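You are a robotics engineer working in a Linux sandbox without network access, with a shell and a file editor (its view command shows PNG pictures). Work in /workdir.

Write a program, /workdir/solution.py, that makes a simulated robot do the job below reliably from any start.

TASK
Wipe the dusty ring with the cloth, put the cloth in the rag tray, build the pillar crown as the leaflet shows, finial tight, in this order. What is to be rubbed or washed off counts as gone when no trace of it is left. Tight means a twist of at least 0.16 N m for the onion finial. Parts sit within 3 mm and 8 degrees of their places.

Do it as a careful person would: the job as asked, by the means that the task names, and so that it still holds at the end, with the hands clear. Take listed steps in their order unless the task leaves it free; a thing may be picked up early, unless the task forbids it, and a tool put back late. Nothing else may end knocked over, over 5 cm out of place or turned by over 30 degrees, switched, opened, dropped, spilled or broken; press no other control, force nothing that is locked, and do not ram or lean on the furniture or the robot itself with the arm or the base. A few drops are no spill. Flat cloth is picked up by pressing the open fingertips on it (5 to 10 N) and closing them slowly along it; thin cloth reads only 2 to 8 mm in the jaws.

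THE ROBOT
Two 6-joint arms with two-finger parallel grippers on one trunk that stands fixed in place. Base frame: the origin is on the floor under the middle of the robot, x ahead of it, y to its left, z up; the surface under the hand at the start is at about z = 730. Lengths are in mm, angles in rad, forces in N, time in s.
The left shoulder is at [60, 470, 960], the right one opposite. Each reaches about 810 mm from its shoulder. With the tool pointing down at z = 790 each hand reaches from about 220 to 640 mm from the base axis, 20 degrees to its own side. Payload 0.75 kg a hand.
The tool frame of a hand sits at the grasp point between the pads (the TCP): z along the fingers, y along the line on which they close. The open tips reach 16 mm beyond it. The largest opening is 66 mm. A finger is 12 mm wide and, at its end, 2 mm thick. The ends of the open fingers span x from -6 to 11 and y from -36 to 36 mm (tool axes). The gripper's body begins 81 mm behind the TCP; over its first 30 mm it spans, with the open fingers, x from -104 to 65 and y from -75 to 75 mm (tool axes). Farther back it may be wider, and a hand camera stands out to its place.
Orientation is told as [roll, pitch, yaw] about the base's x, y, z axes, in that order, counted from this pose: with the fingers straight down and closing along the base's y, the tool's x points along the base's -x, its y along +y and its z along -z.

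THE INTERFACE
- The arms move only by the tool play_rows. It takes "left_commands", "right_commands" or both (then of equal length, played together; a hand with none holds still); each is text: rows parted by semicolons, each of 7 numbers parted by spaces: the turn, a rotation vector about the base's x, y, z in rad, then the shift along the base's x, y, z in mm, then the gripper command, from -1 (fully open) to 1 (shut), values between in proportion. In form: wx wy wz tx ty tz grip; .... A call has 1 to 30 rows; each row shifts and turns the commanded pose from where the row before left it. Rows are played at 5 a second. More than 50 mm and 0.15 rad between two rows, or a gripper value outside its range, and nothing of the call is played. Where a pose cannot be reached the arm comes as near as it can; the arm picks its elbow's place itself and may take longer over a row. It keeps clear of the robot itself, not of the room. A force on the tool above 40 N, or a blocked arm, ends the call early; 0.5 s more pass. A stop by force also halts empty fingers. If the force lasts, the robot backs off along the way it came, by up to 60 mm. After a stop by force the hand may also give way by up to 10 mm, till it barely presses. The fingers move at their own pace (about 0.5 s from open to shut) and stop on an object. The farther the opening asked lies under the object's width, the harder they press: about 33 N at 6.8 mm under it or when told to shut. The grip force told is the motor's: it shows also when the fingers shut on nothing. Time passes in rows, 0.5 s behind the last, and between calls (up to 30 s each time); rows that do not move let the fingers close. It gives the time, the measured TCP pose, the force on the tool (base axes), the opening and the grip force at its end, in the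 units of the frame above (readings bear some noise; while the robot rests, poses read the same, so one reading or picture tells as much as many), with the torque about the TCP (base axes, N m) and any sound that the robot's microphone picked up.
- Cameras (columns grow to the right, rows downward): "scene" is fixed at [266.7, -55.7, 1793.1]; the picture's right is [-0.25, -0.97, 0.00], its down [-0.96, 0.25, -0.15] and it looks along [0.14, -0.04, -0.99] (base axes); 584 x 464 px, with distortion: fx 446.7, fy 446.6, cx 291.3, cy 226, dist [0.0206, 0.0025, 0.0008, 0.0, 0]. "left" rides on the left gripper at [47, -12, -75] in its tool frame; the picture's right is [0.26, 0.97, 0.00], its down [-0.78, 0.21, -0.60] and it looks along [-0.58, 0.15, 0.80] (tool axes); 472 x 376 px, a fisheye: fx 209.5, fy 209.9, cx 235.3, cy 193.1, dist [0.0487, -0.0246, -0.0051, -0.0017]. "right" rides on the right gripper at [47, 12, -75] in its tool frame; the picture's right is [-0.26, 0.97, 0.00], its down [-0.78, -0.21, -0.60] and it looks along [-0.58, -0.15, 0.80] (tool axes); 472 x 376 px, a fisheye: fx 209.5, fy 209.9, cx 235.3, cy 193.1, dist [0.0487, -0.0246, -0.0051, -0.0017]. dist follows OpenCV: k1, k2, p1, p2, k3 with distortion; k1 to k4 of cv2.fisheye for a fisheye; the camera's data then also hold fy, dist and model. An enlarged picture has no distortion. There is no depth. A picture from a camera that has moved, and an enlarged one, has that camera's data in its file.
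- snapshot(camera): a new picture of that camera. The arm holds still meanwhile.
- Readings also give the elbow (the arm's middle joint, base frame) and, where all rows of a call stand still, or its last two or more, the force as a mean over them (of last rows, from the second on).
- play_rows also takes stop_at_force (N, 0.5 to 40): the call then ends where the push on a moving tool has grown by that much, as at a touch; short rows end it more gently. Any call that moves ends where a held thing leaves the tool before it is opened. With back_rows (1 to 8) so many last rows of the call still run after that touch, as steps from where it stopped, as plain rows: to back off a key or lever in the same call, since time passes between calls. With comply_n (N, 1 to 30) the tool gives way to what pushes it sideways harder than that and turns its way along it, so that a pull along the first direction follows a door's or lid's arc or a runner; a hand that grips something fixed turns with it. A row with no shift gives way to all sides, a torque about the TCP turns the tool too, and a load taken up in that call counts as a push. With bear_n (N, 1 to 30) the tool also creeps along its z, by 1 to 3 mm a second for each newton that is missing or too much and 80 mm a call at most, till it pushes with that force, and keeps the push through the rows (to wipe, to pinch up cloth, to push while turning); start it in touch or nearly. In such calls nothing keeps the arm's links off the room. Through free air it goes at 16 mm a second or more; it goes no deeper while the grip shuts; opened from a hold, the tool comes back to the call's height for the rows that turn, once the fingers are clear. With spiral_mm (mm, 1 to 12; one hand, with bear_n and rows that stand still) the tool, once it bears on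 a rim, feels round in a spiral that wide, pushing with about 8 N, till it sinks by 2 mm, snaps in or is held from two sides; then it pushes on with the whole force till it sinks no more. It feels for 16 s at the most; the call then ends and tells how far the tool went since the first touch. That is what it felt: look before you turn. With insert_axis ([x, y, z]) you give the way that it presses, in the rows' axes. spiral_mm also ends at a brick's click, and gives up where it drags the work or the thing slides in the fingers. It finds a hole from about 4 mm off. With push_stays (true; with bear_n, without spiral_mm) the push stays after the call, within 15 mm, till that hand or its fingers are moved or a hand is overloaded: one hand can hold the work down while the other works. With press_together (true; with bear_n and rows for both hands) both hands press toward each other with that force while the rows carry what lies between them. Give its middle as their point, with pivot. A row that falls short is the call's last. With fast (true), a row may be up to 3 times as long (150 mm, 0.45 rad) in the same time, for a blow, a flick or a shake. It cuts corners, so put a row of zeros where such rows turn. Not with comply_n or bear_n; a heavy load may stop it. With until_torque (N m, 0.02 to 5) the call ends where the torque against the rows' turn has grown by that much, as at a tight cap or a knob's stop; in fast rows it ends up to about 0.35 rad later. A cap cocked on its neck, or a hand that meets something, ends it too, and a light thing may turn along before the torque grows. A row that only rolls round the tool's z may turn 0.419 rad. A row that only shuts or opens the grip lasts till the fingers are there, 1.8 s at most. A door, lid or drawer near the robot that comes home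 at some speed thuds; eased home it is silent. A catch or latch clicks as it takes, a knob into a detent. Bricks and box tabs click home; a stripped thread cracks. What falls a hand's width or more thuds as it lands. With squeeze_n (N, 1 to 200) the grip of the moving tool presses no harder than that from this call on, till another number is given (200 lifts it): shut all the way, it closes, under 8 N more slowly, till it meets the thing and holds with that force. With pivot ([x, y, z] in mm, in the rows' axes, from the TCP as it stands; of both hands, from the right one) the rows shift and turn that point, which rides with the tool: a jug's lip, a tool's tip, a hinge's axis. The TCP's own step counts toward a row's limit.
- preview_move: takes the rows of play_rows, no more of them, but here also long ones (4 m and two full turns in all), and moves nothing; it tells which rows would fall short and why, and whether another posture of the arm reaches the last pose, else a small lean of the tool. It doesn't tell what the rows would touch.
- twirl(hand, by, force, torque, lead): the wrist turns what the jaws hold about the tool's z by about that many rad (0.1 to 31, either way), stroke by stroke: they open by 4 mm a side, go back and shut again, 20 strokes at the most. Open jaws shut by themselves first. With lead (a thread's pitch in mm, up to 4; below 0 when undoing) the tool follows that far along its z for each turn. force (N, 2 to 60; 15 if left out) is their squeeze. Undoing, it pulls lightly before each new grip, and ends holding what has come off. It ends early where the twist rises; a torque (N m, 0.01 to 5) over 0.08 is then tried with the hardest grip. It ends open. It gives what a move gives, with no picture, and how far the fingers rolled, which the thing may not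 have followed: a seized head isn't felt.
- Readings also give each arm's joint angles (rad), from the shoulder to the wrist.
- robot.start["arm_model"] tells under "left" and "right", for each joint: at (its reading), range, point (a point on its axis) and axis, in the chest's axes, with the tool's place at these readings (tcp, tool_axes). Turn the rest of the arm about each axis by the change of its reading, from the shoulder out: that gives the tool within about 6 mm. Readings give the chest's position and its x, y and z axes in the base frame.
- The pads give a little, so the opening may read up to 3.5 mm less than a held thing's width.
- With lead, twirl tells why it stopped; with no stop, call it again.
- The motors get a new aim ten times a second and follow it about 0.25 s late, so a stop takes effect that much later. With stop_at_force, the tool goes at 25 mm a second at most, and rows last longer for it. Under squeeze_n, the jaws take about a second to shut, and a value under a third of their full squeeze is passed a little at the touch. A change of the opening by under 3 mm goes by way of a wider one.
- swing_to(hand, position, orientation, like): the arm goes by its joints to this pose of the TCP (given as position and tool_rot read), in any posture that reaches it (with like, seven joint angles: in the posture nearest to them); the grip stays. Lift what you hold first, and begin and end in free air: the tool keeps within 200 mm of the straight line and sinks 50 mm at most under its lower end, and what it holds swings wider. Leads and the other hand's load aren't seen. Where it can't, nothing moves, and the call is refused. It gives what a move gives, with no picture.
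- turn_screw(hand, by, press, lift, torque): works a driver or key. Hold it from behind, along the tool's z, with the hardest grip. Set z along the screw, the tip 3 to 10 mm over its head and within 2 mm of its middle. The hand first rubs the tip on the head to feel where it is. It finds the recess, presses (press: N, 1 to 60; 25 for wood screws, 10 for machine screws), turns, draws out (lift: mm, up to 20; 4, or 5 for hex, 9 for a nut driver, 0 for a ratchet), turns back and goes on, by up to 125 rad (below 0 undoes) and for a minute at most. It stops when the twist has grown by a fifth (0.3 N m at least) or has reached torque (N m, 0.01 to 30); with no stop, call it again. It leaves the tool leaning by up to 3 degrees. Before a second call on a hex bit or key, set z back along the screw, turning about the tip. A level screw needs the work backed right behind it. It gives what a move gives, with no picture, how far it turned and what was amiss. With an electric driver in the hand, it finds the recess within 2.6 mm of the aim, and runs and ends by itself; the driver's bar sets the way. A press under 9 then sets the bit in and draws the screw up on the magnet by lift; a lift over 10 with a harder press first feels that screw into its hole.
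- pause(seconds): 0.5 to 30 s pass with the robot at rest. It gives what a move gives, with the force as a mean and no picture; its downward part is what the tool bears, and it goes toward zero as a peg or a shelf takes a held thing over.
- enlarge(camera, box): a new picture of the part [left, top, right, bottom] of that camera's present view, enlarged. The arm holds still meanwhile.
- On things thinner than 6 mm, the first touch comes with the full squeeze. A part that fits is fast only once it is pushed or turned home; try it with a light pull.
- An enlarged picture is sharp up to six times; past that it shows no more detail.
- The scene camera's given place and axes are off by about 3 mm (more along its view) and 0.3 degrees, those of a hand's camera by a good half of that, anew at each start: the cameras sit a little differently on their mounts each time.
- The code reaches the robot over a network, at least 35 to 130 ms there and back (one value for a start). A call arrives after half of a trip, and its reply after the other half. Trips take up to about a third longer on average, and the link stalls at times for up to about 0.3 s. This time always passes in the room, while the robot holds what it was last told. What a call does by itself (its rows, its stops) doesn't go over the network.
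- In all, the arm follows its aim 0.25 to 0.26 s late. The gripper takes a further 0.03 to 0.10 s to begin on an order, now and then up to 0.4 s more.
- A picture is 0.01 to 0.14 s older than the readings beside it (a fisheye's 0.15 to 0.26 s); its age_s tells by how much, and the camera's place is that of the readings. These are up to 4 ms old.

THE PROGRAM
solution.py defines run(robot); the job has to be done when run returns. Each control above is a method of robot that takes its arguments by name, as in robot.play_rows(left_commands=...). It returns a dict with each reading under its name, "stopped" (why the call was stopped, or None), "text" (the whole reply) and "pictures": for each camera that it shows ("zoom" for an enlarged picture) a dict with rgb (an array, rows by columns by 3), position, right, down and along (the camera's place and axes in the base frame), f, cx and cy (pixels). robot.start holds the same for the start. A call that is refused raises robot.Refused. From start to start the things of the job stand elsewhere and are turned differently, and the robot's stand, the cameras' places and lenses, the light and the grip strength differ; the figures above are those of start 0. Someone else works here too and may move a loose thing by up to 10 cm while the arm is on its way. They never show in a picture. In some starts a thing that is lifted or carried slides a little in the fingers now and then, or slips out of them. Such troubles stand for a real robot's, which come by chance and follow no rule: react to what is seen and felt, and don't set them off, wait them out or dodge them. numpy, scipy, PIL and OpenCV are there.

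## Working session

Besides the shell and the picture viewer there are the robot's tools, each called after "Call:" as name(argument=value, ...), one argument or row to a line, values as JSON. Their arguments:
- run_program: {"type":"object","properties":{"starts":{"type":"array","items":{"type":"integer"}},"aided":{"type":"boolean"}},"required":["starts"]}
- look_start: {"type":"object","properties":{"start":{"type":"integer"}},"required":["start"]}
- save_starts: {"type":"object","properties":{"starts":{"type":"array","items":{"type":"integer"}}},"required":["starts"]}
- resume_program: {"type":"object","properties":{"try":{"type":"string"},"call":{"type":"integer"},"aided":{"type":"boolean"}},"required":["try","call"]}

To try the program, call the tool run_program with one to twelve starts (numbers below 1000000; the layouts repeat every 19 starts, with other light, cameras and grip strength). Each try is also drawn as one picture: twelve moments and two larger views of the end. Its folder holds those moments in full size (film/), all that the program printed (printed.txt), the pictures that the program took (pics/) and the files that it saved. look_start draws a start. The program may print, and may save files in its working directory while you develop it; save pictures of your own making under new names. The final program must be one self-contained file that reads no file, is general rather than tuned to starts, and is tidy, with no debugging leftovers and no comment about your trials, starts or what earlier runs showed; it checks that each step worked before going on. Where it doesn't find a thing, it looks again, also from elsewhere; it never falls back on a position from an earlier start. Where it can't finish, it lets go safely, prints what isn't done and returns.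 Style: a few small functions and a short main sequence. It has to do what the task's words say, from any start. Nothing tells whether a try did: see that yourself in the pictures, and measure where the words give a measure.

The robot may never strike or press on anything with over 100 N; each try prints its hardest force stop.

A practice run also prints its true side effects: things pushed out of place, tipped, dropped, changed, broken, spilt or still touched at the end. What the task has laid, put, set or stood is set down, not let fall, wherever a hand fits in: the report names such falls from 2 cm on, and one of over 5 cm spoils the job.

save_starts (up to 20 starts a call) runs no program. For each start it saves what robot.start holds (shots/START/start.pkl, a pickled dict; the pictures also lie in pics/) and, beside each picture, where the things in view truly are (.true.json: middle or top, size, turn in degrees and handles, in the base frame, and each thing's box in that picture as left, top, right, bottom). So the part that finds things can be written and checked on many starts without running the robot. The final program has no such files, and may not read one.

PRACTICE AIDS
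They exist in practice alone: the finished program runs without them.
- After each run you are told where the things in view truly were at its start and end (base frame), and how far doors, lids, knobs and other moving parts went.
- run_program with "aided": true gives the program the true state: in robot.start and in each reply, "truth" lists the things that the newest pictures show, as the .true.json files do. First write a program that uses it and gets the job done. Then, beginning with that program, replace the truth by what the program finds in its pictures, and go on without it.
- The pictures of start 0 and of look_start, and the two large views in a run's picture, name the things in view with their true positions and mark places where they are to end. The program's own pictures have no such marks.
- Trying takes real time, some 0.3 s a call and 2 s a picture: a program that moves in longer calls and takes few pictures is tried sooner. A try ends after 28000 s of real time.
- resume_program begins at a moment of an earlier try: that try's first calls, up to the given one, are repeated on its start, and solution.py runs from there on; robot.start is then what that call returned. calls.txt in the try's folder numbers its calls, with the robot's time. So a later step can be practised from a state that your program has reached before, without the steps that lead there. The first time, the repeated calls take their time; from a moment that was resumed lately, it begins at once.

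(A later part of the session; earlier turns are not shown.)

```bash
cd /workdir && cat src/a_base.py src/b_arm.py
```

```text
"""Wipe the dusty ring, lay the cloth in the tray and build the pillar crown.

The left hand builds. The right hand wipes and passes on what the left cannot reach.
Lengths are in mm; poses are (position, rotation matrix) in the base frame.
"""
from collections import namedtuple

import cv2
import numpy as np
from scipy.ndimage import map_coordinates
from scipy.optimize import linear_sum_assignment
from scipy.spatial.transform import Rotation

EX, EY, UP = np.eye(3)
TABLE, BOARD = 730.0, 742.0
BOARD_SIZE, TRAY_SIZE, PLATE_SIZE = (560, 400), (160, 160), (120, 120)


class Trouble(Exception):
    """A step did not work."""


# ---------------------------------------------------------------- geometry

def turn(vector):
    return cv2.Rodrigues(np.array(vector, float))[0]


def turn_of(matrix):
    return Rotation.from_matrix(matrix).as_rotvec()


def norm(v):
    return np.linalg.norm(v, axis=-1)


def unit(v):
    return v / (norm(v)[..., None] + 1e-12)


def level(p, z=0.0):
    return np.multiply(p, [1, 1, 0]) + UP * z


def heading(degrees):
    return np.array([np.cos(np.radians(degrees)), np.sin(np.radians(degrees)), 0])


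def angle(a, b):
    return np.degrees(np.arccos(np.clip(unit(a) @ unit(b), -1, 1)))


def align(a, b):
    """The shortest rotation that takes direction a to direction b."""
    return turn(unit(np.cross(a, b)) * np.radians(angle(a, b)))


def tool(azimuth, tilt, roll=0):
    """Fingers leaning by tilt toward azimuth (degrees); at roll 0 the camera is below them."""
    a, t, r = np.radians([azimuth, tilt, roll])
    return turn(UP * a) @ turn(-EY * t) @ np.diag([-1.0, 1, -1]) @ turn(UP * r)


def compose(a, b):
    return a[0] + a[1] @ b[0], a[1] @ b[1]


def place_points(pose, points):
    return pose[0] + points @ pose[1].T


def invert(a):
    return -a[0] @ a[1], a[1].T


def corners(centre, size, yaw):
    signs = np.array([[1, 1, 0], [-1, 1, 0], [-1, -1, 0], [1, -1, 0]])
    return centre + (signs * [size[0] / 2, size[1] / 2, 0]) @ turn(UP * yaw).T


# ---------------------------------------------------------------- arms

UPPER_ARM, FOREARM, HAND, ELBOW_BEND = 305.9, 300.0, 199.7, 0.1974
FLANGE = np.array([[0, 0, 1.0], [0, 1, 0], [-1, 0, 0]])
WIDE_OPEN = 66.0
PINCH = np.array([3.5, 0, 10])  # the point between the pads, in tool axes, where a part is held
FINGER = np.array([(-1.3, 16), (8.6, 16), (21, -38), (30, -50), (22, -73), (-22, -73), (-28, -53)])


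def cuboid(*spans):
    """Points at most 25 mm apart that fill a box."""
    return np.stack(np.meshgrid(*[np.linspace(a, b, int((b - a) / 25) + 2) for a, b in spans]), -1).reshape(-1, 3)


PALM = [cuboid((-37, 32), (-77, 77), (-113, -73)), cuboid((-118, -66), (-25, 25), (-142, -93)),
        cuboid((42, 66), (-25, 25), (-97, -73)), cuboid((-42, 30), (-30, 30), (-235, -113))]


def fingers(opening):
    """Points on the edges of both fingers, in tool axes."""
    x, z = np.linspace(FINGER, np.roll(FINGER, -1, 0), 6, endpoint=False).reshape(-1, 2).T
    half = np.r_[np.c_[x, opening / 2 + 0.13 * (16 - z), z], np.c_[x, opening / 2 + 2 + 0.39 * (16 - z), z]]
    return [half, half * [1, -1, 1]]


class Arm:
    """One arm: kinematics, calibration, and motion that allows for droop and friction."""

    def __init__(self, robot, side):
        self.robot, self.side = robot, side
        self.sign = 1 if side == 'left' else -1
        self.shoulder = np.array([60.0, 470.0 * self.sign, 960.0])
        self.errors = np.zeros(16)  # joint offsets, shoulder shift, camera shift, camera turn, hand length
        self.lean = np.zeros(6)     # the way each joint last moved
        self.opening = WIDE_OPEN
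        self.read(robot.start)
        self.ahead = self.lead(self.q)  # how far the command lies beyond the joints
        self.lens = robot.start['pictures'][side]
        p, R = self.forward(self.q)
        self.mount = R.T @ (self.lens['position'] - p), R.T @ axes_of(self.lens)

    def read(self, reply):
        q = np.delete(reply[self.side + '_joint angles'], 2)
        p, *nearby = (self.forward(q + d)[0] for d in np.eye(4, 6, -1) / 1000)
        self.q = q + np.linalg.solve((nearby - p).T, reply[self.side + '_position'] - p) @ np.eye(3, 6) / 1000
        self.width = reply[self.side + '_width']
        self.force = np.array(reply[self.side + '_wrist_force'])
        return reply

    def forward(self, q):
        m = -self.sign
        waist = turn(UP * m * q[0])
        elbow = self.shoulder + waist @ turn(EY * (q[1] + ELBOW_BEND)) @ UP * UPPER_ARM
        fore = waist @ turn(EY * (q[1] + q[2] - np.pi / 2))
        hand = fore @ turn(EX * m * q[3]) @ turn(EY * q[4]) @ turn(EX * m * q[5])
        return elbow + fore[:, 0] * FOREARM + hand[:, 0] * HAND, hand @ FLANGE

    def pose(self, q=None, errors=None):
        """Where the tool truly is when the joints read q."""
        e = self.errors if errors is None else errors
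        p, R = self.forward((self.q if q is None else q) + e[:6])
        return p + e[6:9] + R[:, 2] * e[15], R

    def camera(self, q=None, errors=None):
        e = self.errors if errors is None else errors
        p, R = self.pose(q, e)
        return p + R @ (self.mount[0] + e[9:12]), R @ turn(e[12:15]) @ self.mount[1]

    def solve(self, p, R):
        """Joint readings that bring the tool to a pose, or None out of reach."""
        d = p - self.errors[6:9] - R[:, 2] * (HAND + self.errors[15]) - self.shoulder
        span, m = norm(d), -self.sign
        if not 150 < span < UPPER_ARM + FOREARM - 2:
            return None
        azimuth, rise = np.arctan2(d[1], d[0]), np.arcsin(d[2] / span)
        a = np.arccos((UPPER_ARM ** 2 + span ** 2 - FOREARM ** 2) / (2 * UPPER_ARM * span))
        b = np.arccos((FOREARM ** 2 + span ** 2 - UPPER_ARM ** 2) / (2 * FOREARM * span))
        lift = np.pi / 2 - rise - a - ELBOW_BEND
        M = (turn(UP * azimuth) @ turn(EY * (b - rise))).T @ R @ FLANGE.T
        wrist = m * np.arctan2(M[1, 0], -M[2, 0]), np.arccos(np.clip(M[0, 0], -1, 1)), m * np.arctan2(M[0, 1], M[0, 2])
        return np.array([m * azimuth, lift, b - rise + np.pi / 2 - lift, *wrist]) - self.errors[:6]

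    def lead(self, q):
        """How far the command must lie beyond q to outweigh droop and friction."""
        load = 5.7 * np.sin(q[1] + ELBOW_BEND) + 3.9 * np.sin(q[1] + q[2])
        droop = np.array([0, -3.45 * load, -4.4, 0, 0, 0])
        friction = np.array([2.0, 9.5 + 1.1 * abs(load), 5.5, 2.5, 3.5, 2.5])
        return (droop + friction * self.lean) / 1000

    def rows(self, path):
        """Command rows that take the joints through path."""
        rows, last = [], self.q
        p0, R0 = self.forward(last + self.ahead)
        for q in path:
            moving = np.abs(q - last) > 4e-4
            self.lean = np.where(moving, np.sign(q - last), self.lean)
            last, self.ahead = np.where(moving, q, last), self.lead(q)
            p1, R1 = self.forward(q + self.ahead)
            step = np.r_[turn_of(R1 @ R0.T), p1 - p0]
            parts = int(max(norm(step[:3]) / 0.148, norm(step[3:]) / 49)) + 1
            rows += [step / parts] * parts
            p0, R0 = p1, R1
        return rows

    def play(self, rows, openings=None, **options):
        openings = [self.opening] * len(rows) if openings is None else openings
        rows, self.opening = np.c_[rows, 1 - 2 * np.array(openings) / WIDE_OPEN], openings[-1]
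        for first in range(0, len(rows), 30):
            text = ';'.join(' '.join('%.5f' % v for v in row) for row in rows[first:first + 30])
            reply = self.read(self.robot.play_rows(**{self.side + '_commands': text}, **options))
            if reply['stopped']:
                self.lean, self.ahead = np.zeros((2, 6))
                break
        return reply

    def follow(self, path, **options):
        reply = self.play(self.rows(path), **options)
        if reply['stopped'] and not options:
            raise Trouble(reply['stopped'])
        return reply

    def joint_path(self, start, goal, step=1):
        fine = [self.forward(q) for q in np.linspace(start, goal, 7)]
        steps = [max(norm(b[0] - a[0]) / 40, norm(turn_of(b[1] @ a[1].T)) / 0.13) for a, b in zip(fine, fine[1:])]
        count = int(max(6 * max(steps), np.abs(goal - start).max() / 0.17) / step) + 1
        return list(np.linspace(start, goal, count + 1)[1:])

    def line(self, start, goal, step):
        """Joint path along a straight line between two poses."""
        shift, spin = goal[0] - start[0], turn_of(goal[1] @ start[1].T)
        count = int(max(norm(shift) / step, norm(spin) * 250 / step)) + 1
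        path = [self.solve(start[0] + shift * t, turn(spin * t) @ start[1]) for t in np.linspace(0, 1, count + 1)[1:]]
        if any(q is None for q in path):
            raise Trouble('the %s hand cannot reach %s' % (self.side, np.round(goal[0])))
        return path

    def swing(self, goal):
        self.follow(self.joint_path(self.q, goal) + [goal])

    def move(self, p, R=None, step=20):
        path = self.line(self.pose(), (p, self.pose()[1] if R is None else R), step)
        self.follow(path + path[-1:] * 2)

    def settle(self, p, R, within):
        """Come down on a pose from above, always with the same friction, until the tool rests that near to it."""
        for _ in range(3):
            over = p + UP * 10, R
            path = self.line(self.pose(), over, 12) + self.line(over, (p, R), 3.5)
            self.follow(path + path[-1:] * 2)
            if norm(level(self.pose()[0] - p)) < within:
                break

    def rest(self, count, **options):
        return self.play([np.zeros(6)] * count, **options)

    def grip(self, opening):
        self.opening = opening
        self.rest(2)

    def press(self, force, **options):
        """Creep down until the tool bears with that force."""
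        return self.rest(9, bear_n=force, insert_axis=[0, 0, -1], **options)

    def look(self):
        return View(self.robot.snapshot(camera=self.side)['pictures'][self.side], self.camera(), self.side)

    def body(self, q, hand):
        """Points on the hand, given in tool axes, and under the forearm."""
        p, R = self.pose(q)
        elbow = self.shoulder + turn(-UP * self.sign * q[0]) @ turn(EY * (q[1] + ELBOW_BEND)) @ UP * UPPER_ARM
        forearm = np.linspace(p - R[:, 2] * HAND, elbow, 11)[:6, None] + grid(22, 44, EX, EY) - UP * 35
        return np.vstack([place_points((p, R), hand), forearm.reshape(-1, 3)])
```

```bash
cd /workdir && cat src/c_view.py src/d_solid.py
```

```text
# ---------------------------------------------------------------- pictures

def axes_of(picture):
    return np.array([picture['right'], picture['down'], picture['along']]).T


def sample(image, u):
    """Image values at pixel positions u[..., 2]."""
    flat = u.reshape(-1, 2).T[::-1]
    layers = image.reshape(*image.shape[:2], -1).transpose(2, 0, 1)
    return np.stack([map_coordinates(a, flat, order=1, mode='nearest') for a in layers], -1).reshape(*u.shape[:-1], -1)


def grain_of(image):
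    """The direction of the local edge as (cos, sin) of twice its normal's angle, shrunk where it is faint."""
    gx, gy = (cv2.Sobel(image, cv2.CV_32F, *d, scale=1 / 8) for d in ((1, 0), (0, 1)))
    parts = np.stack([(gx * gx - gy * gy).sum(2), (2 * gx * gy).sum(2), (gx * gx + gy * gy).sum(2)], -1)
    parts = cv2.GaussianBlur(parts, (0, 0), 0.7)
    return parts[..., :2] / (parts[..., 2:] + 0.03)


class View:
    """A picture with the pose and the lens of its camera."""

    def __init__(self, picture, pose=None, camera='scene'):
        self.camera, self.covers = camera, []
        self.rgb = np.asarray(picture['rgb'], np.float32)
        self.eye, self.axes = pose or (np.array(picture['position']), axes_of(picture))
        self.focal = np.array([picture['f'], picture.get('fy') or picture['f']])
        self.middle = np.array([picture['cx'], picture['cy']])
        self.fisheye = picture.get('model') == 'fisheye'
        self.k = np.zeros(4) if picture.get('dist') is None else picture['dist']
        self.size = np.array(self.rgb.shape[1::-1])
        self.smooth = cv2.GaussianBlur(self.rgb, (0, 0), 0.8)
        self.green = (self.smooth[..., 1] - self.smooth[..., 0]) / (self.smooth.sum(2) + 40)
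        self.grain = grain_of(np.sqrt(self.smooth + 4))
        self.clear = np.zeros(self.rgb.shape[:2], np.uint8)
        self.clear[3:-3, 3:-3] = 1
        if self.fisheye:
            rows, columns = np.indices(self.clear.shape)
            self.clear[np.hypot(columns - self.middle[0], rows - self.middle[1]) > 1.07 * self.focal[0]] = 0

    def project(self, points, pose=None):
        eye, axes = pose or (self.eye, self.axes)
        d = (points - eye) @ axes
        off, k = norm(d[..., :2]) + 1e-9, self.k
        if self.fisheye:
            t = np.minimum(np.arctan2(off, d[..., 2]), 1.35)
            radius = t * (1 + t ** 2 * (k[0] + t ** 2 * (k[1] + t ** 2 * (k[2] + t ** 2 * k[3]))))
        else:
            t = off / np.maximum(d[..., 2], 1)
            radius = t * (1 + t ** 2 * (k[0] + t ** 2 * k[1]))
        return d[..., :2] * (radius / off)[..., None] * self.focal + self.middle

    def shows(self, u):
        at = np.clip(np.rint(u), 0, self.size - 1).astype(int)
        return self.clear[at[..., 1], at[..., 0]] > 0

    def hide(self, points, margin=0):
        """Leave out what a convex body through these points covers."""
        hull = cv2.convexHull(np.rint(np.clip(self.project(points), -9999, 9999)).astype(np.int32))
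        cv2.fillConvexPoly(self.clear, hull, 0)
        cv2.polylines(self.clear, [hull], True, 0, 2 * margin + 1)
        self.covers.append(points)

    def enlarge(self, robot, points):
        """A new, closer view that takes in these points."""
        u = self.project(points)
        box = np.r_[np.clip(u.min(0) - 4, 0, self.size - 30), np.clip(u.max(0) + 4, 29, self.size - 1)]
        picture = robot.enlarge(camera=self.camera, box=[int(v) for v in box])['pictures']['zoom']
        view = View(picture, (self.eye, self.axes), self.camera)
        for cover in self.covers:
            view.hide(cover, 3)
        return view

    def exposure(self):
        """How bright the board looks."""
        green = self.smooth[self.green > 0.015]
        return np.median(green.sum(-1)) if len(green) > 100 else 300.0

    def board_edges(self, lines):
        """Strength of the step from wood to green along search lines."""
        colour, green = sample(self.smooth, lines), sample(self.green, lines)[..., 0]
        tint = colour[..., 1] - colour[..., 0]
        woody = (green < -0.015) & (colour[..., 2] > 0.42 * colour[..., 0])
        near = np.ones((1, 9), np.uint8)
        both = cv2.dilate(np.uint8(woody), near) & cv2.dilate(np.uint8(green > 0.015), near)
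        return np.maximum(tint[:, 2:] - tint[:, :-2], 0) * both[:, 1:-1] / 6

    def any_edges(self, lines):
        """Strength of any change of colour along search lines."""
        colour = np.sqrt(sample(self.smooth, lines) + 4)
        return norm(colour[:, 2:] - colour[:, :-2]) / 0.5


def match(views, outline, pixels, spread, reaches, edges=View.any_edges):
    """Fit parameters, expected at zero within spread, so that model curves lie on the pictures' edges.

    outline(x, view) gives points and tangents; pixels(x, view, points) projects them.
    Returns the parameters and the share of the visible points that lie on an edge.
    """
    spread = np.array(spread, float)
    x = np.zeros(len(spread))
    for reach in reaches:
        found = [nearest_edges(view, *outline(x, view), pixels, x, spread, reach, edges) for view in views]
        J, gap, weight = (np.concatenate(part) for part in zip(*found))
        step = np.zeros(len(x))
        for scale in (reach / 1.5, reach / 3, reach / 5, reach / 5):
            w = weight / (1 + ((gap - J @ step) / max(scale, 0.4)) ** 2) / max(scale, 1) ** 2
            step = np.linalg.solve(J.T * w @ J + np.eye(len(x)), J.T * w @ gap - x / spread)
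        x = x + step * spread
    return x, weight @ (np.abs(gap - J @ step) < 1) / (len(gap) + 10)


def nearest_edges(view, points, tangents, pixels, x, spread, reach, edges):
    """For each visible point: how it moves with x, the way to the best edge across it, and a weight."""
    u = pixels(x, view, points)
    seen = view.shows(u)
    points, tangents, u = points[seen], tangents[seen], u[seen]
    if not len(u):
        return np.zeros((0, len(x))), np.zeros(0), np.zeros(0)
    across = unit(pixels(x, view, points + 0.1 * tangents) - u)[:, ::-1] * [1, -1]
    offsets = np.arange(-reach - 1, reach + 1.1, 0.5)
    lines = u[:, None] + offsets[:, None] * across[:, None]
    offsets, strength = offsets[1:-1], edges(view, lines) * view.shows(lines[:, 1:-1])
    before, here, after = strength[:, :-2], strength[:, 1:-1], strength[:, 2:]
    peaks = np.sqrt(here) * (here >= before) * (here > after) * np.exp(-0.7 * (offsets[1:-1] / reach) ** 2)
    best = np.arange(len(u)), peaks.argmax(1)
    fine = (after - before)[best] / (4 * (2 * here - before - after)[best] + 1e-6)
    J = [((pixels(x + d, view, points) - u) * across).sum(1) * 100 for d in np.diag(spread) / 100]
    return np.array(J).T, offsets[1:-1][best[1]] + np.clip(fine, -0.3, 0.3), np.minimum(here[best], 1) * (peaks[best] > 0)


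def polygon(points, count):
    """Points and tangents along the sides of a closed polygon."""
    sides = np.roll(points, -1, 0) - points
    along = points[:, None] + np.linspace(0.04, 0.96, count)[:, None] * sides[:, None]
    return along.reshape(-1, 3), np.repeat(unit(sides), count, 0)


# ---------------------------------------------------------------- turned parts

Sighting = namedtuple('Sighting', 'score quality pose')


class Solid:
    """A turned body, given by its half section as (radius, height) corners, counter-clockwise."""

    def __init__(self, section, crease=0.5):
        self.section, self.crease = np.array(section, float), crease
        self.radius, self.height = self.section.max(0)
        filled = np.zeros((int(self.height * 4) + 9, int(self.radius * 4) + 9), np.uint8)
        cv2.fillPoly(filled, [np.rint(self.section * 4 + [0, 4]).astype(np.int32)], 1)
        self.inside = cv2.erode(filled, np.ones((4, 4), np.uint8))
        self.hull = np.array([heading(a) * self.radius + UP * z for a in range(0, 360, 30) for z in (0, self.height)])
        self.bore = min(z for r, z in section if r < 13.5)  # the height at which its hole begins

    def upside_down(self):
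        return Solid((self.section * [1, -1] + [0, self.height])[::-1])

    def profile(self):
        """The corners of the outer side, from the bottom up."""
        heights = self.section[:, 1]
        first, last = (np.argmax(self.section[:, 0] * (heights == z)) for z in (0, self.height))
        return np.roll(self.section, -first, 0)[:(last - first) % len(heights) + 1]

    def outline(self, eye):
        """Points and tangents of the rims and the silhouette seen from eye, in the body's own axes."""
        start, side = self.section, np.roll(self.section, -1, 0) - self.section
        normal = unit(side)[:, ::-1] * [1, -1]
        # A face at the angle a from the eye's side looks toward the eye where swing * cos(a) + bias > 0.
        swing = normal[:, 0] * norm(eye[:2])
        bias = normal[:, 1] * eye[2] - (normal * start).sum(1)
        curves = []
        for i, (r, z) in enumerate(start):
            a = np.linspace(-np.pi, np.pi, int(r * 2.2), endpoint=False)
            if normal[i] @ normal[i - 1] > self.crease:
                a = a[(swing[i] * np.cos(a) + bias[i]) * (swing[i - 1] * np.cos(a) + bias[i - 1]) < 0]
            curves += [(r, z, b, 0, 0, 1) for b in a]
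            if abs(bias[i]) < abs(swing[i]) and r + side[i, 0] / 2 > 1:
                a, count = np.arccos(-bias[i] / swing[i]), int(norm(side[i]) / 2.5 + 0.7)
                curves += [(*(start[i] + side[i] * (k + 0.5) / count), b, *unit(side[i]), 0)
                           for k in range(count) for b in (a, -a)]
        r, z, a, dr, dz, da = np.array(curves).T
        c, s = np.cos(a + np.arctan2(eye[1], eye[0])), np.sin(a + np.arctan2(eye[1], eye[0]))
        points, tangents = np.c_[r * c, r * s, z], np.c_[dr * c - da * s, dr * s + da * c, dz]
        rays = points[:, None] + np.r_[1.5:20:0.5, 20:70:1][:, None] * unit(eye - points)[:, None]
        cell = np.clip(np.stack([rays[..., 2] + 1, norm(rays[..., :2])], -1) * 4, 0, np.array(self.inside.shape) - 1)
        seen = ~self.inside[cell[..., 0].astype(int), cell[..., 1].astype(int)].any(1)
        return points[seen], tangents[seen]


def arc(radius, height, first, last, count):
    a = np.radians(np.linspace(first, last, count))
    return list(np.round(np.c_[radius * np.cos(a), height + radius * np.sin(a)], 1))


def stepped_ring(a, b, c):
    return Solid([(a - 1.7, 0), (a, 0), (a, 12), (b, 12), (b, 18), (c, 18), (c, 24), (13, 24), (13, 22), (c - 1.7, 22),
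                  (c - 1.7, 16), (b - 1.7, 16), (b - 1.7, 10), (a - 1.7, 10)])


def pillar_above(height):
    """The bare length of the pillar, with its stud; heights count from the board."""
    return Solid([(0, height), (12.3, height), (12.3, 134), (10.8, 135.8), (3.5, 135.8), (3.5, 149), (0, 149)], 0.9)


WIDE_RING, NARROW_RING = stepped_ring(30, 25.8, 21.3), stepped_ring(25, 22.7, 20.1)
FLIPPED_RING = NARROW_RING.upside_down()
BAND = Solid([(13.3, 0), (17, 0), (18.2, 2.7), (17, 5.3), (18.2, 8), (17, 10.7), (18.2, 13.3), (17, 16), (13.3, 16)])
GLOBE = Solid([(13.2, 0), *arc(27.1, 22, -54.3, -9, 5), (28.2, 22), *arc(27.1, 22, 9, 54.3, 5), (13.2, 44)])
FINIAL = Solid([(0, 0), (26.8, 0), (26.8, 3.5), (14.2, 3.5), (14.2, 13), *arc(21.1, 31.5, -54, 54, 9),
                (7, 53.5), (3.8, 60), (1.8, 67), (0, 67)])


def evidence(view, points, tangents, shifts):
    """For each shift of the curves: their length on the picture's edges, less a toll on the rest, and their length in sight."""
    u = view.project(points)
    t = unit(view.project(points + 0.1 * tangents) - u)
    rays = unit(points - view.eye) * norm(points.mean(0) - view.eye)
    weight = 1 / np.exp(-(norm(rays[:, None] - rays) / 2.8) ** 2).sum(1)
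    at = view.project(points + shifts[:, None])
    seen = view.shows(at)
    at = np.clip(np.rint(at), 0, view.size - 1).astype(int)
    grain = view.grain[at[..., 1], at[..., 0]]
    agree = grain[..., 0] * (t[:, 1] ** 2 - t[:, 0] ** 2) - grain[..., 1] * 2 * t[:, 0] * t[:, 1]
    return ((agree - 0.3) * seen) @ weight, seen @ weight


def grid(reach, step, *directions):
    ticks = np.arange(-reach, reach + 0.01, step)
    return np.stack(np.meshgrid(*[ticks] * len(directions)), -1).reshape(-1, len(directions)) @ np.array(directions)


def posed_outline(solid, pose, eye):
    p, R = pose
    points, tangents = solid.outline((eye - p) @ R)
    return p + points @ R.T, tangents @ R.T


def refine(view, solid, pose, spread, frame, reaches=(4, 3, 2, 2)):
    """Fit a solid's pose; spread holds the expected shifts and turns along the axes of frame."""
    def moved(x):
        return pose[0] + frame @ x[:3], turn(frame @ x[3:]) @ pose[1]

    def outline(x, view):
        p, R = moved(x)
        return solid.outline((view.eye - p) @ R)

    def pixels(x, view, points):
        p, R = moved(x)
        return view.project(p + points @ R.T)

    pose = moved(match([view], outline, pixels, spread, reaches)[0])
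    score, length = evidence(view, *posed_outline(solid, pose, view.eye), np.zeros((1, 3)))
    return Sighting(score[0], score[0] / (length[0] + 5), pose)


def locate(view, solid, guesses, shifts, spread, frame=np.eye(3), tries=3):
    """Search round the guessed poses, refine the best places and return the best Sighting."""
    found = []
    for p, R in guesses:
        scores = evidence(view, *posed_outline(solid, (p, R), view.eye), shifts)[0]
        for _ in range(tries):
            best = shifts[scores.argmax()]
            found.append((scores.max(), (p + best, R)))
            scores[norm(shifts - best) < 3] = -np.inf
    found.sort(key=lambda f: -f[0])
    return max((refine(view, solid, pose, spread, frame) for _, pose in found[:tries]), key=lambda f: f.score)
```

```bash
cd /workdir && cat src/e_survey.py src/f_plan.py
```

```text
# ---------------------------------------------------------------- the bench and what is on it

PARK = np.array([-0.7, -0.3, 2.0, 0, 1.4, 0])
LOOKOUTS = np.array([[0.15, -0.4, 2.28, 0.86, 0.74, 1.74], [0.59, -0.22, 2.06, 0.0, 1.13, 0.24],
                     [0.23, 0.42, 1.43, 0.91, 1.7, -0.19], [0.69, 0.36, 1.26, 0.0, 1.49, -2.1],
                     [1.3, 0.38, 1.42, -1.09, 1.3, -1.07]])
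CELL = 2.5
MAP = np.stack(np.meshgrid(np.arange(120, 800, CELL), np.arange(-700, 700, CELL), [0.0], indexing='ij'), -1)[:, :, 0]
Block = namedtuple('Block', 'centre size yaw radius top')


def gap_to(block, points):
    """Level distance of points from a rounded block, negative inside."""
    d = np.abs(((points - block.centre) @ turn(UP * block.yaw))[..., :2]) - np.array(block.size) / 2
    return norm(np.maximum(d, 0)) + np.minimum(d.max(-1), 0) - block.radius


def box_corners(block, bottom):
    flat = corners(level(block.centre), np.add(block.size, 2 * block.radius), block.yaw)
    return np.vstack([flat + UP * bottom, flat + UP * block.top])


class Part:
    """A piece of the crown. Its pose is in the base frame, or in the tool frame of its holder."""

    def __init__(self, name, solid, pinch):
        self.name, self.solid, self.pinch = name, solid, pinch
        self.pose = self.holder = None
        self.fitted = False

    def block(self):
        p, R = self.pose
        lean = norm(R[:2, 2])
        top = max(p[2], p[2] + R[2, 2] * self.solid.height) + lean * self.solid.radius
        return Block(p + R[:, 2] * self.solid.height / 2, (0, 0), 0, self.solid.radius + lean * self.solid.height / 2, top)


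class Bench:
    """The robot's arms and all that it knows of the table."""

    def __init__(self, robot):
        self.robot = robot
        self.left, self.right = self.arms = Arm(robot, 'left'), Arm(robot, 'right')
        self.rings = [Part('dusty ring', WIDE_RING, 10), Part('first band', BAND, 10), Part('globe', GLOBE, 22),
                      Part('second band', BAND, 10), Part('bright ring', NARROW_RING, 10)]
        self.finial = Part('finial', FINIAL, 31)
        self.parts = self.rings + [self.finial]
        self.board = self.tray = self.plate = self.cloth = self.cloth_holder = self.scene_pose = None
        self.wiped = self.cloth_taken = self.stowed = False

    def loose(self):
        return [part for part in self.parts if not part.fitted and not part.holder]

    def load(self, arm):
        """Points round what a hand holds, in its tool axes."""
        cloth = [cuboid((-85, 85), (-35, 35), (0, 70))] * (self.cloth_holder is arm)
        return cloth + [place_points(part.pose, part.solid.hull) for part in self.parts if part.holder is arm]

    def stack_height(self):
        return 12 + sum(part.solid.height for part in self.rings if part.fitted)

    def column(self):
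        """The pillar, and what sits on it."""
        pillar = Block(self.plate.centre, (0, 0), 0, 12.5, BOARD + 149)
        return [pillar] + [part.block() for part in self.parts if part.fitted]

    def zoom(self, views, place, radius):
        place = level(place, BOARD + 15)
        view = min(views, key=lambda v: norm(level(v.eye - place)) + 1000 * (not v.shows(v.project(place))))
        return view.enlarge(self.robot, place + grid(radius - 5, radius - 5, EX, EY))


def overhead(views, z):
    """The map of the table in the colours of the nearest view that shows each place at height z; black if none does."""
    colours, nearest = np.zeros(MAP.shape), np.full(MAP.shape[:2], np.inf)
    for view in views:
        u, distance = view.project(MAP + UP * z), norm(MAP - level(view.eye))
        better = view.shows(u) & (distance < nearest)
        colours[better], nearest[better] = sample(view.smooth, u[better]) * 300 / view.exposure(), distance[better]
    return colours


def tint(colours, a, b):
    return (colours[..., a] - colours[..., b]) / (colours.sum(-1) + 40)


def disc(diameter):
    return cv2.getStructuringElement(cv2.MORPH_ELLIPSE, (int(diameter / CELL) | 1,) * 2)


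def best_cover(votes, size, yaws, top):
    """The mean vote under the best placed rectangle of that size on the map, and the rectangle."""
    around, found = grid(norm(size) // (2 * CELL) * CELL, CELL, EY, EX), []
    for yaw in np.radians(yaws):
        inside = np.float32(gap_to(Block(np.zeros(3), size, yaw, 0, top), around) < 0).reshape(int(len(around) ** 0.5), -1)
        cover = cv2.filter2D(np.float32(votes), -1, inside / inside.sum(), borderType=cv2.BORDER_CONSTANT)
        cover = cv2.GaussianBlur(cover, (0, 0), 2)
        found.append((cover.max(), Block(MAP.reshape(-1, 3)[cover.argmax()], size, yaw, 0, top)))
    return max(found, key=lambda f: f[0])


def find_board(bench, scene):
    """Fit the board's outline; its known size also corrects the scene camera's pose."""
    colours = overhead([scene], BOARD)
    rough = best_cover(1.0 * (tint(colours, 1, 0) > 0.015) - (tint(colours, 0, 1) > 0.04), BOARD_SIZE, range(70, 111, 2), BOARD)[1]

    def camera(x):
        return scene.eye + x[3:6], turn(x[6:]) @ scene.axes

    def pixels(x, view, points):
        return view.project(level(rough.centre + x[:3], BOARD) + points @ turn(UP * (rough.yaw + x[2])).T, camera(x))

    x, share = match([scene], lambda x, view: polygon(corners(np.zeros(3), BOARD_SIZE, 0), 60), pixels,
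                     [20, 20, 0.05, 1, 1, 4, 0.003, 0.003, 0.001], [12, 8, 4, 2, 2], View.board_edges)
    if share > 0.25:
        bench.board = Block(level(rough.centre + x[:3]), BOARD_SIZE, rough.yaw + x[2], 0, BOARD)
        bench.scene_pose = camera(x)


def find_tray(bench, views):
    share, tray = best_cover(tint(overhead(views, BOARD + 20), 1, 2) > 0.14, TRAY_SIZE, range(0, 90, 2), BOARD + 25)
    return tray if share > 0.6 else None


def find_cloth(bench, views):
    colours = overhead(views, TABLE + 15)
    outside = gap_to(bench.board, MAP)
    near = (outside > 0) & (outside < 350) & (np.abs(MAP[..., 0] - bench.board.centre[0]) < BOARD_SIZE[1] / 2 + 20)
    wood = np.median(colours[near & (colours.sum(-1) > 150) & (outside < 200)], 0)
    pale = np.uint8(near & (colours[..., 2] > 1.3 * wood[2]) & (colours[..., 0] > 0.9 * wood[0]))
    pale = cv2.morphologyEx(cv2.morphologyEx(pale, cv2.MORPH_CLOSE, disc(25)), cv2.MORPH_OPEN, disc(30))
    labels = cv2.connectedComponents(pale)[1]
    patch = MAP[labels == 1 + np.bincount(labels.ravel(), minlength=2)[1:].argmax()]
    if len(patch) * CELL ** 2 < 8000:
        return None
    _, size, degrees = cv2.minAreaRect(np.float32(patch[:, :2]))
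    return Block(patch.mean(0), size, np.radians(degrees), 0, TABLE + 40)


def find_plate(bench, views):
    colours = overhead(views, BOARD + 10)
    grey = (tint(colours, 1, 0) < 0.015) & (tint(colours, 0, 2) < 0.11) & (colours.sum(-1) > 0) & (gap_to(bench.board, MAP) < 0)
    rough = best_cover(grey, PLATE_SIZE, range(0, 90, 10), BOARD + 10)[1].centre
    view, shifts = bench.zoom(views, rough, 115), grid(30, 1.5, EX, EY)

    def rim(yaw):
        return polygon(corners(level(rough, BOARD + 9), np.subtract(PLATE_SIZE, 2), yaw), 16)

    pillar = posed_outline(pillar_above(bench.stack_height()), (level(rough, BOARD), np.eye(3)), view.eye)
    yaws = np.radians(np.arange(0, 90, 2))
    scores = np.array([evidence(view, *rim(yaw), shifts)[0] for yaw in yaws]) + evidence(view, *pillar, shifts)[0]
    yaw, shift = np.unravel_index(scores.argmax(), scores.shape)
    return Block(rough + shifts[shift], PLATE_SIZE, yaws[yaw], 0, BOARD + 10) if scores.max() > 12 else None


def odd_spots(bench, views, count):
    """Places on and beside the board that have neither its colour nor the table's."""
    colours = overhead(views, BOARD + 15)
    outside, warmth = gap_to(bench.board, MAP), tint(colours, 0, 2)
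    near = (colours.sum(-1) > 0) & (outside < 130) & (np.abs(MAP[..., 0] - bench.board.centre[0]) < BOARD_SIZE[1] / 2 - 4)
    wooden = np.abs(warmth - np.median(warmth[near & (outside > 20)])) < 0.06
    odd, spots = near & (tint(colours, 1, 0) < 0.015) & ~(wooden & (outside > -12)), []
    while len(spots) < count:
        cover = cv2.GaussianBlur(cv2.filter2D(np.float32(odd), -1, np.float32(disc(42)) / disc(42).sum()), (0, 0), 3)
        if cover.max() < 0.16:
            break
        spots.append(MAP.reshape(-1, 3)[cover.argmax()])
        odd &= norm(MAP - spots[-1]) > 46
    return spots


def rest_poses(bench, solid, place):
    """The ways in which a part may stand near a place: on the board, on the table, or tilted over the edge."""
    outside = gap_to(bench.board, place)
    poses = [(level(place, z), np.eye(3)) for z, fits in ((BOARD, outside < 15), (TABLE, outside > 5)) if fits]
    if -15 < outside < 45:
        outward = unit(np.array([gap_to(bench.board, place + d) - outside for d in np.eye(3)]))
        poses += [(level(place, TABLE + solid.radius * np.sin(a)), turn(np.cross(UP, outward) * a)) for a in (0.28, 0.42)]
    return poses


def finish_of(view, pose):
    """What the part at a pose seems to be covered with: brass, dust or bare steel."""
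    colours = sample(view.smooth, view.project(place_points(pose, np.array([heading(a) * 16 + UP * 18 for a in range(0, 360, 15)]))))
    if np.median(tint(colours, 0, 2)) > 0.17:
        return 'brass'
    return 'dust' if np.median(colours.sum(1)) > 1.35 * view.exposure() else 'steel'


def find_parts(bench, views, parts):
    """Tell parts apart by fitting each one's shape at each odd spot."""
    finishes = {BAND: 'brass', WIDE_RING: 'steel' if bench.wiped else 'dust'}
    sightings, merits = [], []
    for spot in odd_spots(bench, views, len(parts) + 3):
        view = bench.zoom(views, spot, 85)
        fits = {solid: locate(view, solid, rest_poses(bench, solid, spot), grid(24, 1.2, EX, EY), [2, 2, 1, 0.03, 0.03, 0.03], tries=2)
                for solid in {part.solid for part in parts}}
        finish = finish_of(view, max(fits.values(), key=lambda fit: fit.quality).pose)
        sightings.append(fits)
        merits.append([fits[part.solid].quality - 0.12 * (finish != finishes.get(part.solid, 'steel')) for part in parts])
    if merits:
        for i, j in zip(*linear_sum_assignment(np.maximum(merits, 0.2), maximize=True)):
            if merits[i][j] > 0.25:
                parts[j].pose = sightings[i][parts[j].solid].pose


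def calibrate(bench, arm):
    """Find the arm's joint offsets and its camera's seat from pictures of the board."""
    readings = {}
    for q in [*LOOKOUTS, overview(arm)]:
        arm.swing(q)
        readings[arm.look()] = arm.q
    arm.swing(PARK)
    rim = polygon(box_corners(bench.board, BOARD)[:4], 40)
    spread = np.r_[[0.04] * 6, [6.0] * 3, [1.0] * 3, [0.003] * 3, 3.0]
    arm.errors, share = match(list(readings), lambda x, view: rim,
                              lambda x, view, points: view.project(points, arm.camera(readings[view], x)),
                              spread, [40, 30, 20, 10, 5, 3, 2], View.board_edges)
    if share < 0.3:
        raise Trouble('the %s camera does not make out the board' % arm.side)


def overview(arm, x=380, y=170):
    """A posture from which the hand's camera sees its side of the table."""
    return arm.solve(np.array([x, y * arm.sign, 1080]), tool(0, 0))


def past_hand(bench, arm):
    """The hand camera's view without the fingers and what they hold."""
    view = arm.look()
    for points in fingers(arm.width) + bench.load(arm):
        view.hide(place_points(arm.pose(), points), 2)
    return view


def viewpoints(bench):
    """Views of the whole table, from one place after another."""
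    for spot in ((380, 170), None, (440, 330), (320, 130)):
        for arm in bench.arms:
            arm.opening = 0
            arm.swing(overview(arm, *spot) if spot else PARK)
        if spot:
            yield [past_hand(bench, arm) for arm in bench.arms]
        else:
            yield [View(bench.robot.snapshot(camera='scene')['pictures']['scene'], bench.scene_pose)]


def survey(bench):
    """Find everything on the table anew."""
    bench.tray = bench.plate = bench.cloth = None
    for part in bench.loose():
        part.pose = None
    for views in viewpoints(bench):
        bench.tray = bench.tray or find_tray(bench, views)
        bench.plate = bench.plate or find_plate(bench, views)
        bench.cloth = None if bench.cloth_taken else bench.cloth or find_cloth(bench, views)
        if not (bench.tray and bench.plate and (bench.cloth or bench.cloth_taken)):
            continue
        known = [bench.tray._replace(radius=7), bench.plate._replace(radius=3), *bench.column()]
        known += [part.block() for part in bench.loose() if part.pose] + ([bench.cloth._replace(radius=5)] if bench.cloth else [])
        for view in views:
            for block in known:
                view.hide(box_corners(block, BOARD))
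        missing = [part for part in bench.loose() if not part.pose]
        if missing:
            find_parts(bench, views, missing)
        if all(part.pose for part in bench.loose()):
            return
    raise Trouble('not everything on the table is in sight')

# ---------------------------------------------------------------- finding room for the hands

Stance = namedtuple('Stance', 'cost arm hold rotation')
BUILD_TILTS, ANY_TILTS = (45, 41, 50), (0, 20, 35, 50)


def cost_of(plan):
    return plan[0]


def obstacles(bench, skip=None, pillar=True):
    behind = bench.board.centre + EX * (BOARD_SIZE[1] / 2 + 200)
    leaflet = [Block(behind + EX * back, (400, 2000), 0, 0, top) for back, top in ((25, 800), (45, 900), (75, 1000))]
    trunk = Block(np.zeros(3), (400, 1400), 0, 0, 845)
    parts = [part.block() for part in bench.loose() if part.pose and part is not skip]
    built = [bench.plate, *bench.column()] * pillar
    return [block for block in (trunk, *leaflet, bench.tray, bench.cloth, *built, *parts) if block]


def clearance(blocks, points):
    return min(np.maximum(gap_to(block, points), points[:, 2] - block.top).min() for block in blocks)


def strain(q):
    """How near a posture is to the arm's limits; infinite beyond them."""
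    if q is None:
        return np.inf
    span = (UPPER_ARM + FOREARM) * np.cos((q[2] - ELBOW_BEND) / 2)
    if span > 580 or q[2] > 2.9 or not 0.33 < q[4] < 2.1 or abs(q[3]) > 2.5 or abs(q[5]) > 2.9:
        return np.inf
    return (max(span - 510, 0) / 25) ** 2 + (max(0.65 - q[4], 0) / 0.2) ** 2 + (q[3] / 1.1) ** 2 + (q[5] / 2) ** 2


def ideal_hold(part, tilt):
    """A part's pose in the tool's axes when the fingers lean by tilt against its axis."""
    R = tool(0, tilt).T
    return (PINCH if tilt else UP * 4) - R[:, 2] * part.pinch, R


def opening_for(part):
    return min(2 * part.solid.radius + 18, WIDE_OPEN)


def aim(stance, pose):
    """The tool's pose, turned about as in a stance, with which the held part has that pose."""
    R = align(stance.rotation @ stance.hold[1][:, 2], pose[1][:, 2]) @ stance.rotation
    return pose[0] - R @ stance.hold[0], R


def best_stance(bench, arm, pose, holds, opening, blocks, shift=UP * 50, yaws=range(0, 360, 10), back=0):
    """The easiest way for a hand to be at a part that has this pose, to go on by shift, and to draw back."""
    best, hand = Stance(np.inf, arm, None, None), np.vstack(fingers(opening) + PALM)
    for rank, hold in enumerate(holds):
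        for yaw in np.radians(yaws):
            p, R = compose((pose[0], pose[1] @ turn(UP * yaw)), invert(hold))
            q = arm.solve(p, R)
            cost = 0.3 * rank + max(strain(q), strain(arm.solve(p + shift, R)))
            if cost < best.cost:
                points = arm.body(q, hand)
                room = clearance(blocks, np.vstack([points, points + shift / 2, points + shift - level(R[:, 2]) * back]))
                if room > 5 and clearance([bench.board], points) > 0 and points[:, 2].min() > TABLE:
                    best = min(best, Stance(cost + (max(20 - room, 0) / 6) ** 2, arm, hold, R), key=cost_of)
    return best


def grasp_for(bench, arm, part, tilts, pose=None):
    holds = [ideal_hold(part, tilt) for tilt in tilts]
    return best_stance(bench, arm, pose or part.pose, holds, opening_for(part), obstacles(bench, part))


def travel(bench, arm, goal):
    """Take an arm to a posture, arching over whatever stands between."""
    if goal is None:
        raise Trouble('out of reach of the %s hand' % arm.side)
    blocks = obstacles(bench) + [bench.board._replace(radius=300)]
    hand = np.vstack(fingers(max(arm.opening, arm.width)) + PALM + bench.load(arm))

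    def room(path):
        return np.array([clearance(blocks, arm.body(q, hand)) for q in path])

    def shortfall(path):
        gone = np.cumsum(norm(np.diff([arm.pose(q)[0] for q in [arm.q, *path]], axis=0)))
        ends = room([arm.q, goal]) - 2
        needed = np.minimum(25, np.minimum(ends[0] + 0.2 * gone, ends[1] + 0.2 * (gone[-1] - gone)))
        return max(0, (needed - room(path)).max())

    def route(lift, step=1):
        stops = [arm.q, *(raised(arm, q, lift) for q in (arm.q, goal)), goal]
        return [q for a, b in zip(stops, stops[1:]) if norm(a - b) > 1e-3 for q in arm.joint_path(a, b, step)] or [goal]

    arm.follow(route(min((0, 840, 880, 920, 960, 1000, 1050), key=lambda lift: shortfall(route(lift, 0.4)))))


def raised(arm, q, height):
    """A posture with the tool above its place at q, at least at that height, drawn in where the arm is too short."""
    p, R = arm.pose(q)
    if p[2] >= height:
        return q
    inward = unit(level(arm.shoulder - p))
    postures = [arm.solve(level(p, height) + inward * d, R) for d in (0, 15, 30, 50, -30)]
    return next((found for found in postures if strain(found) < max(strain(q) + 1, 6)), q - np.eye(6)[1] * (height - p[2]) / 500)


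def take_turn(bench, arm):
    """Clear the way for one arm by parking the other."""
    for other in bench.arms:
        if other is not arm and np.abs(other.q - PARK).max() > 0.1:
            travel(bench, other, PARK)
```

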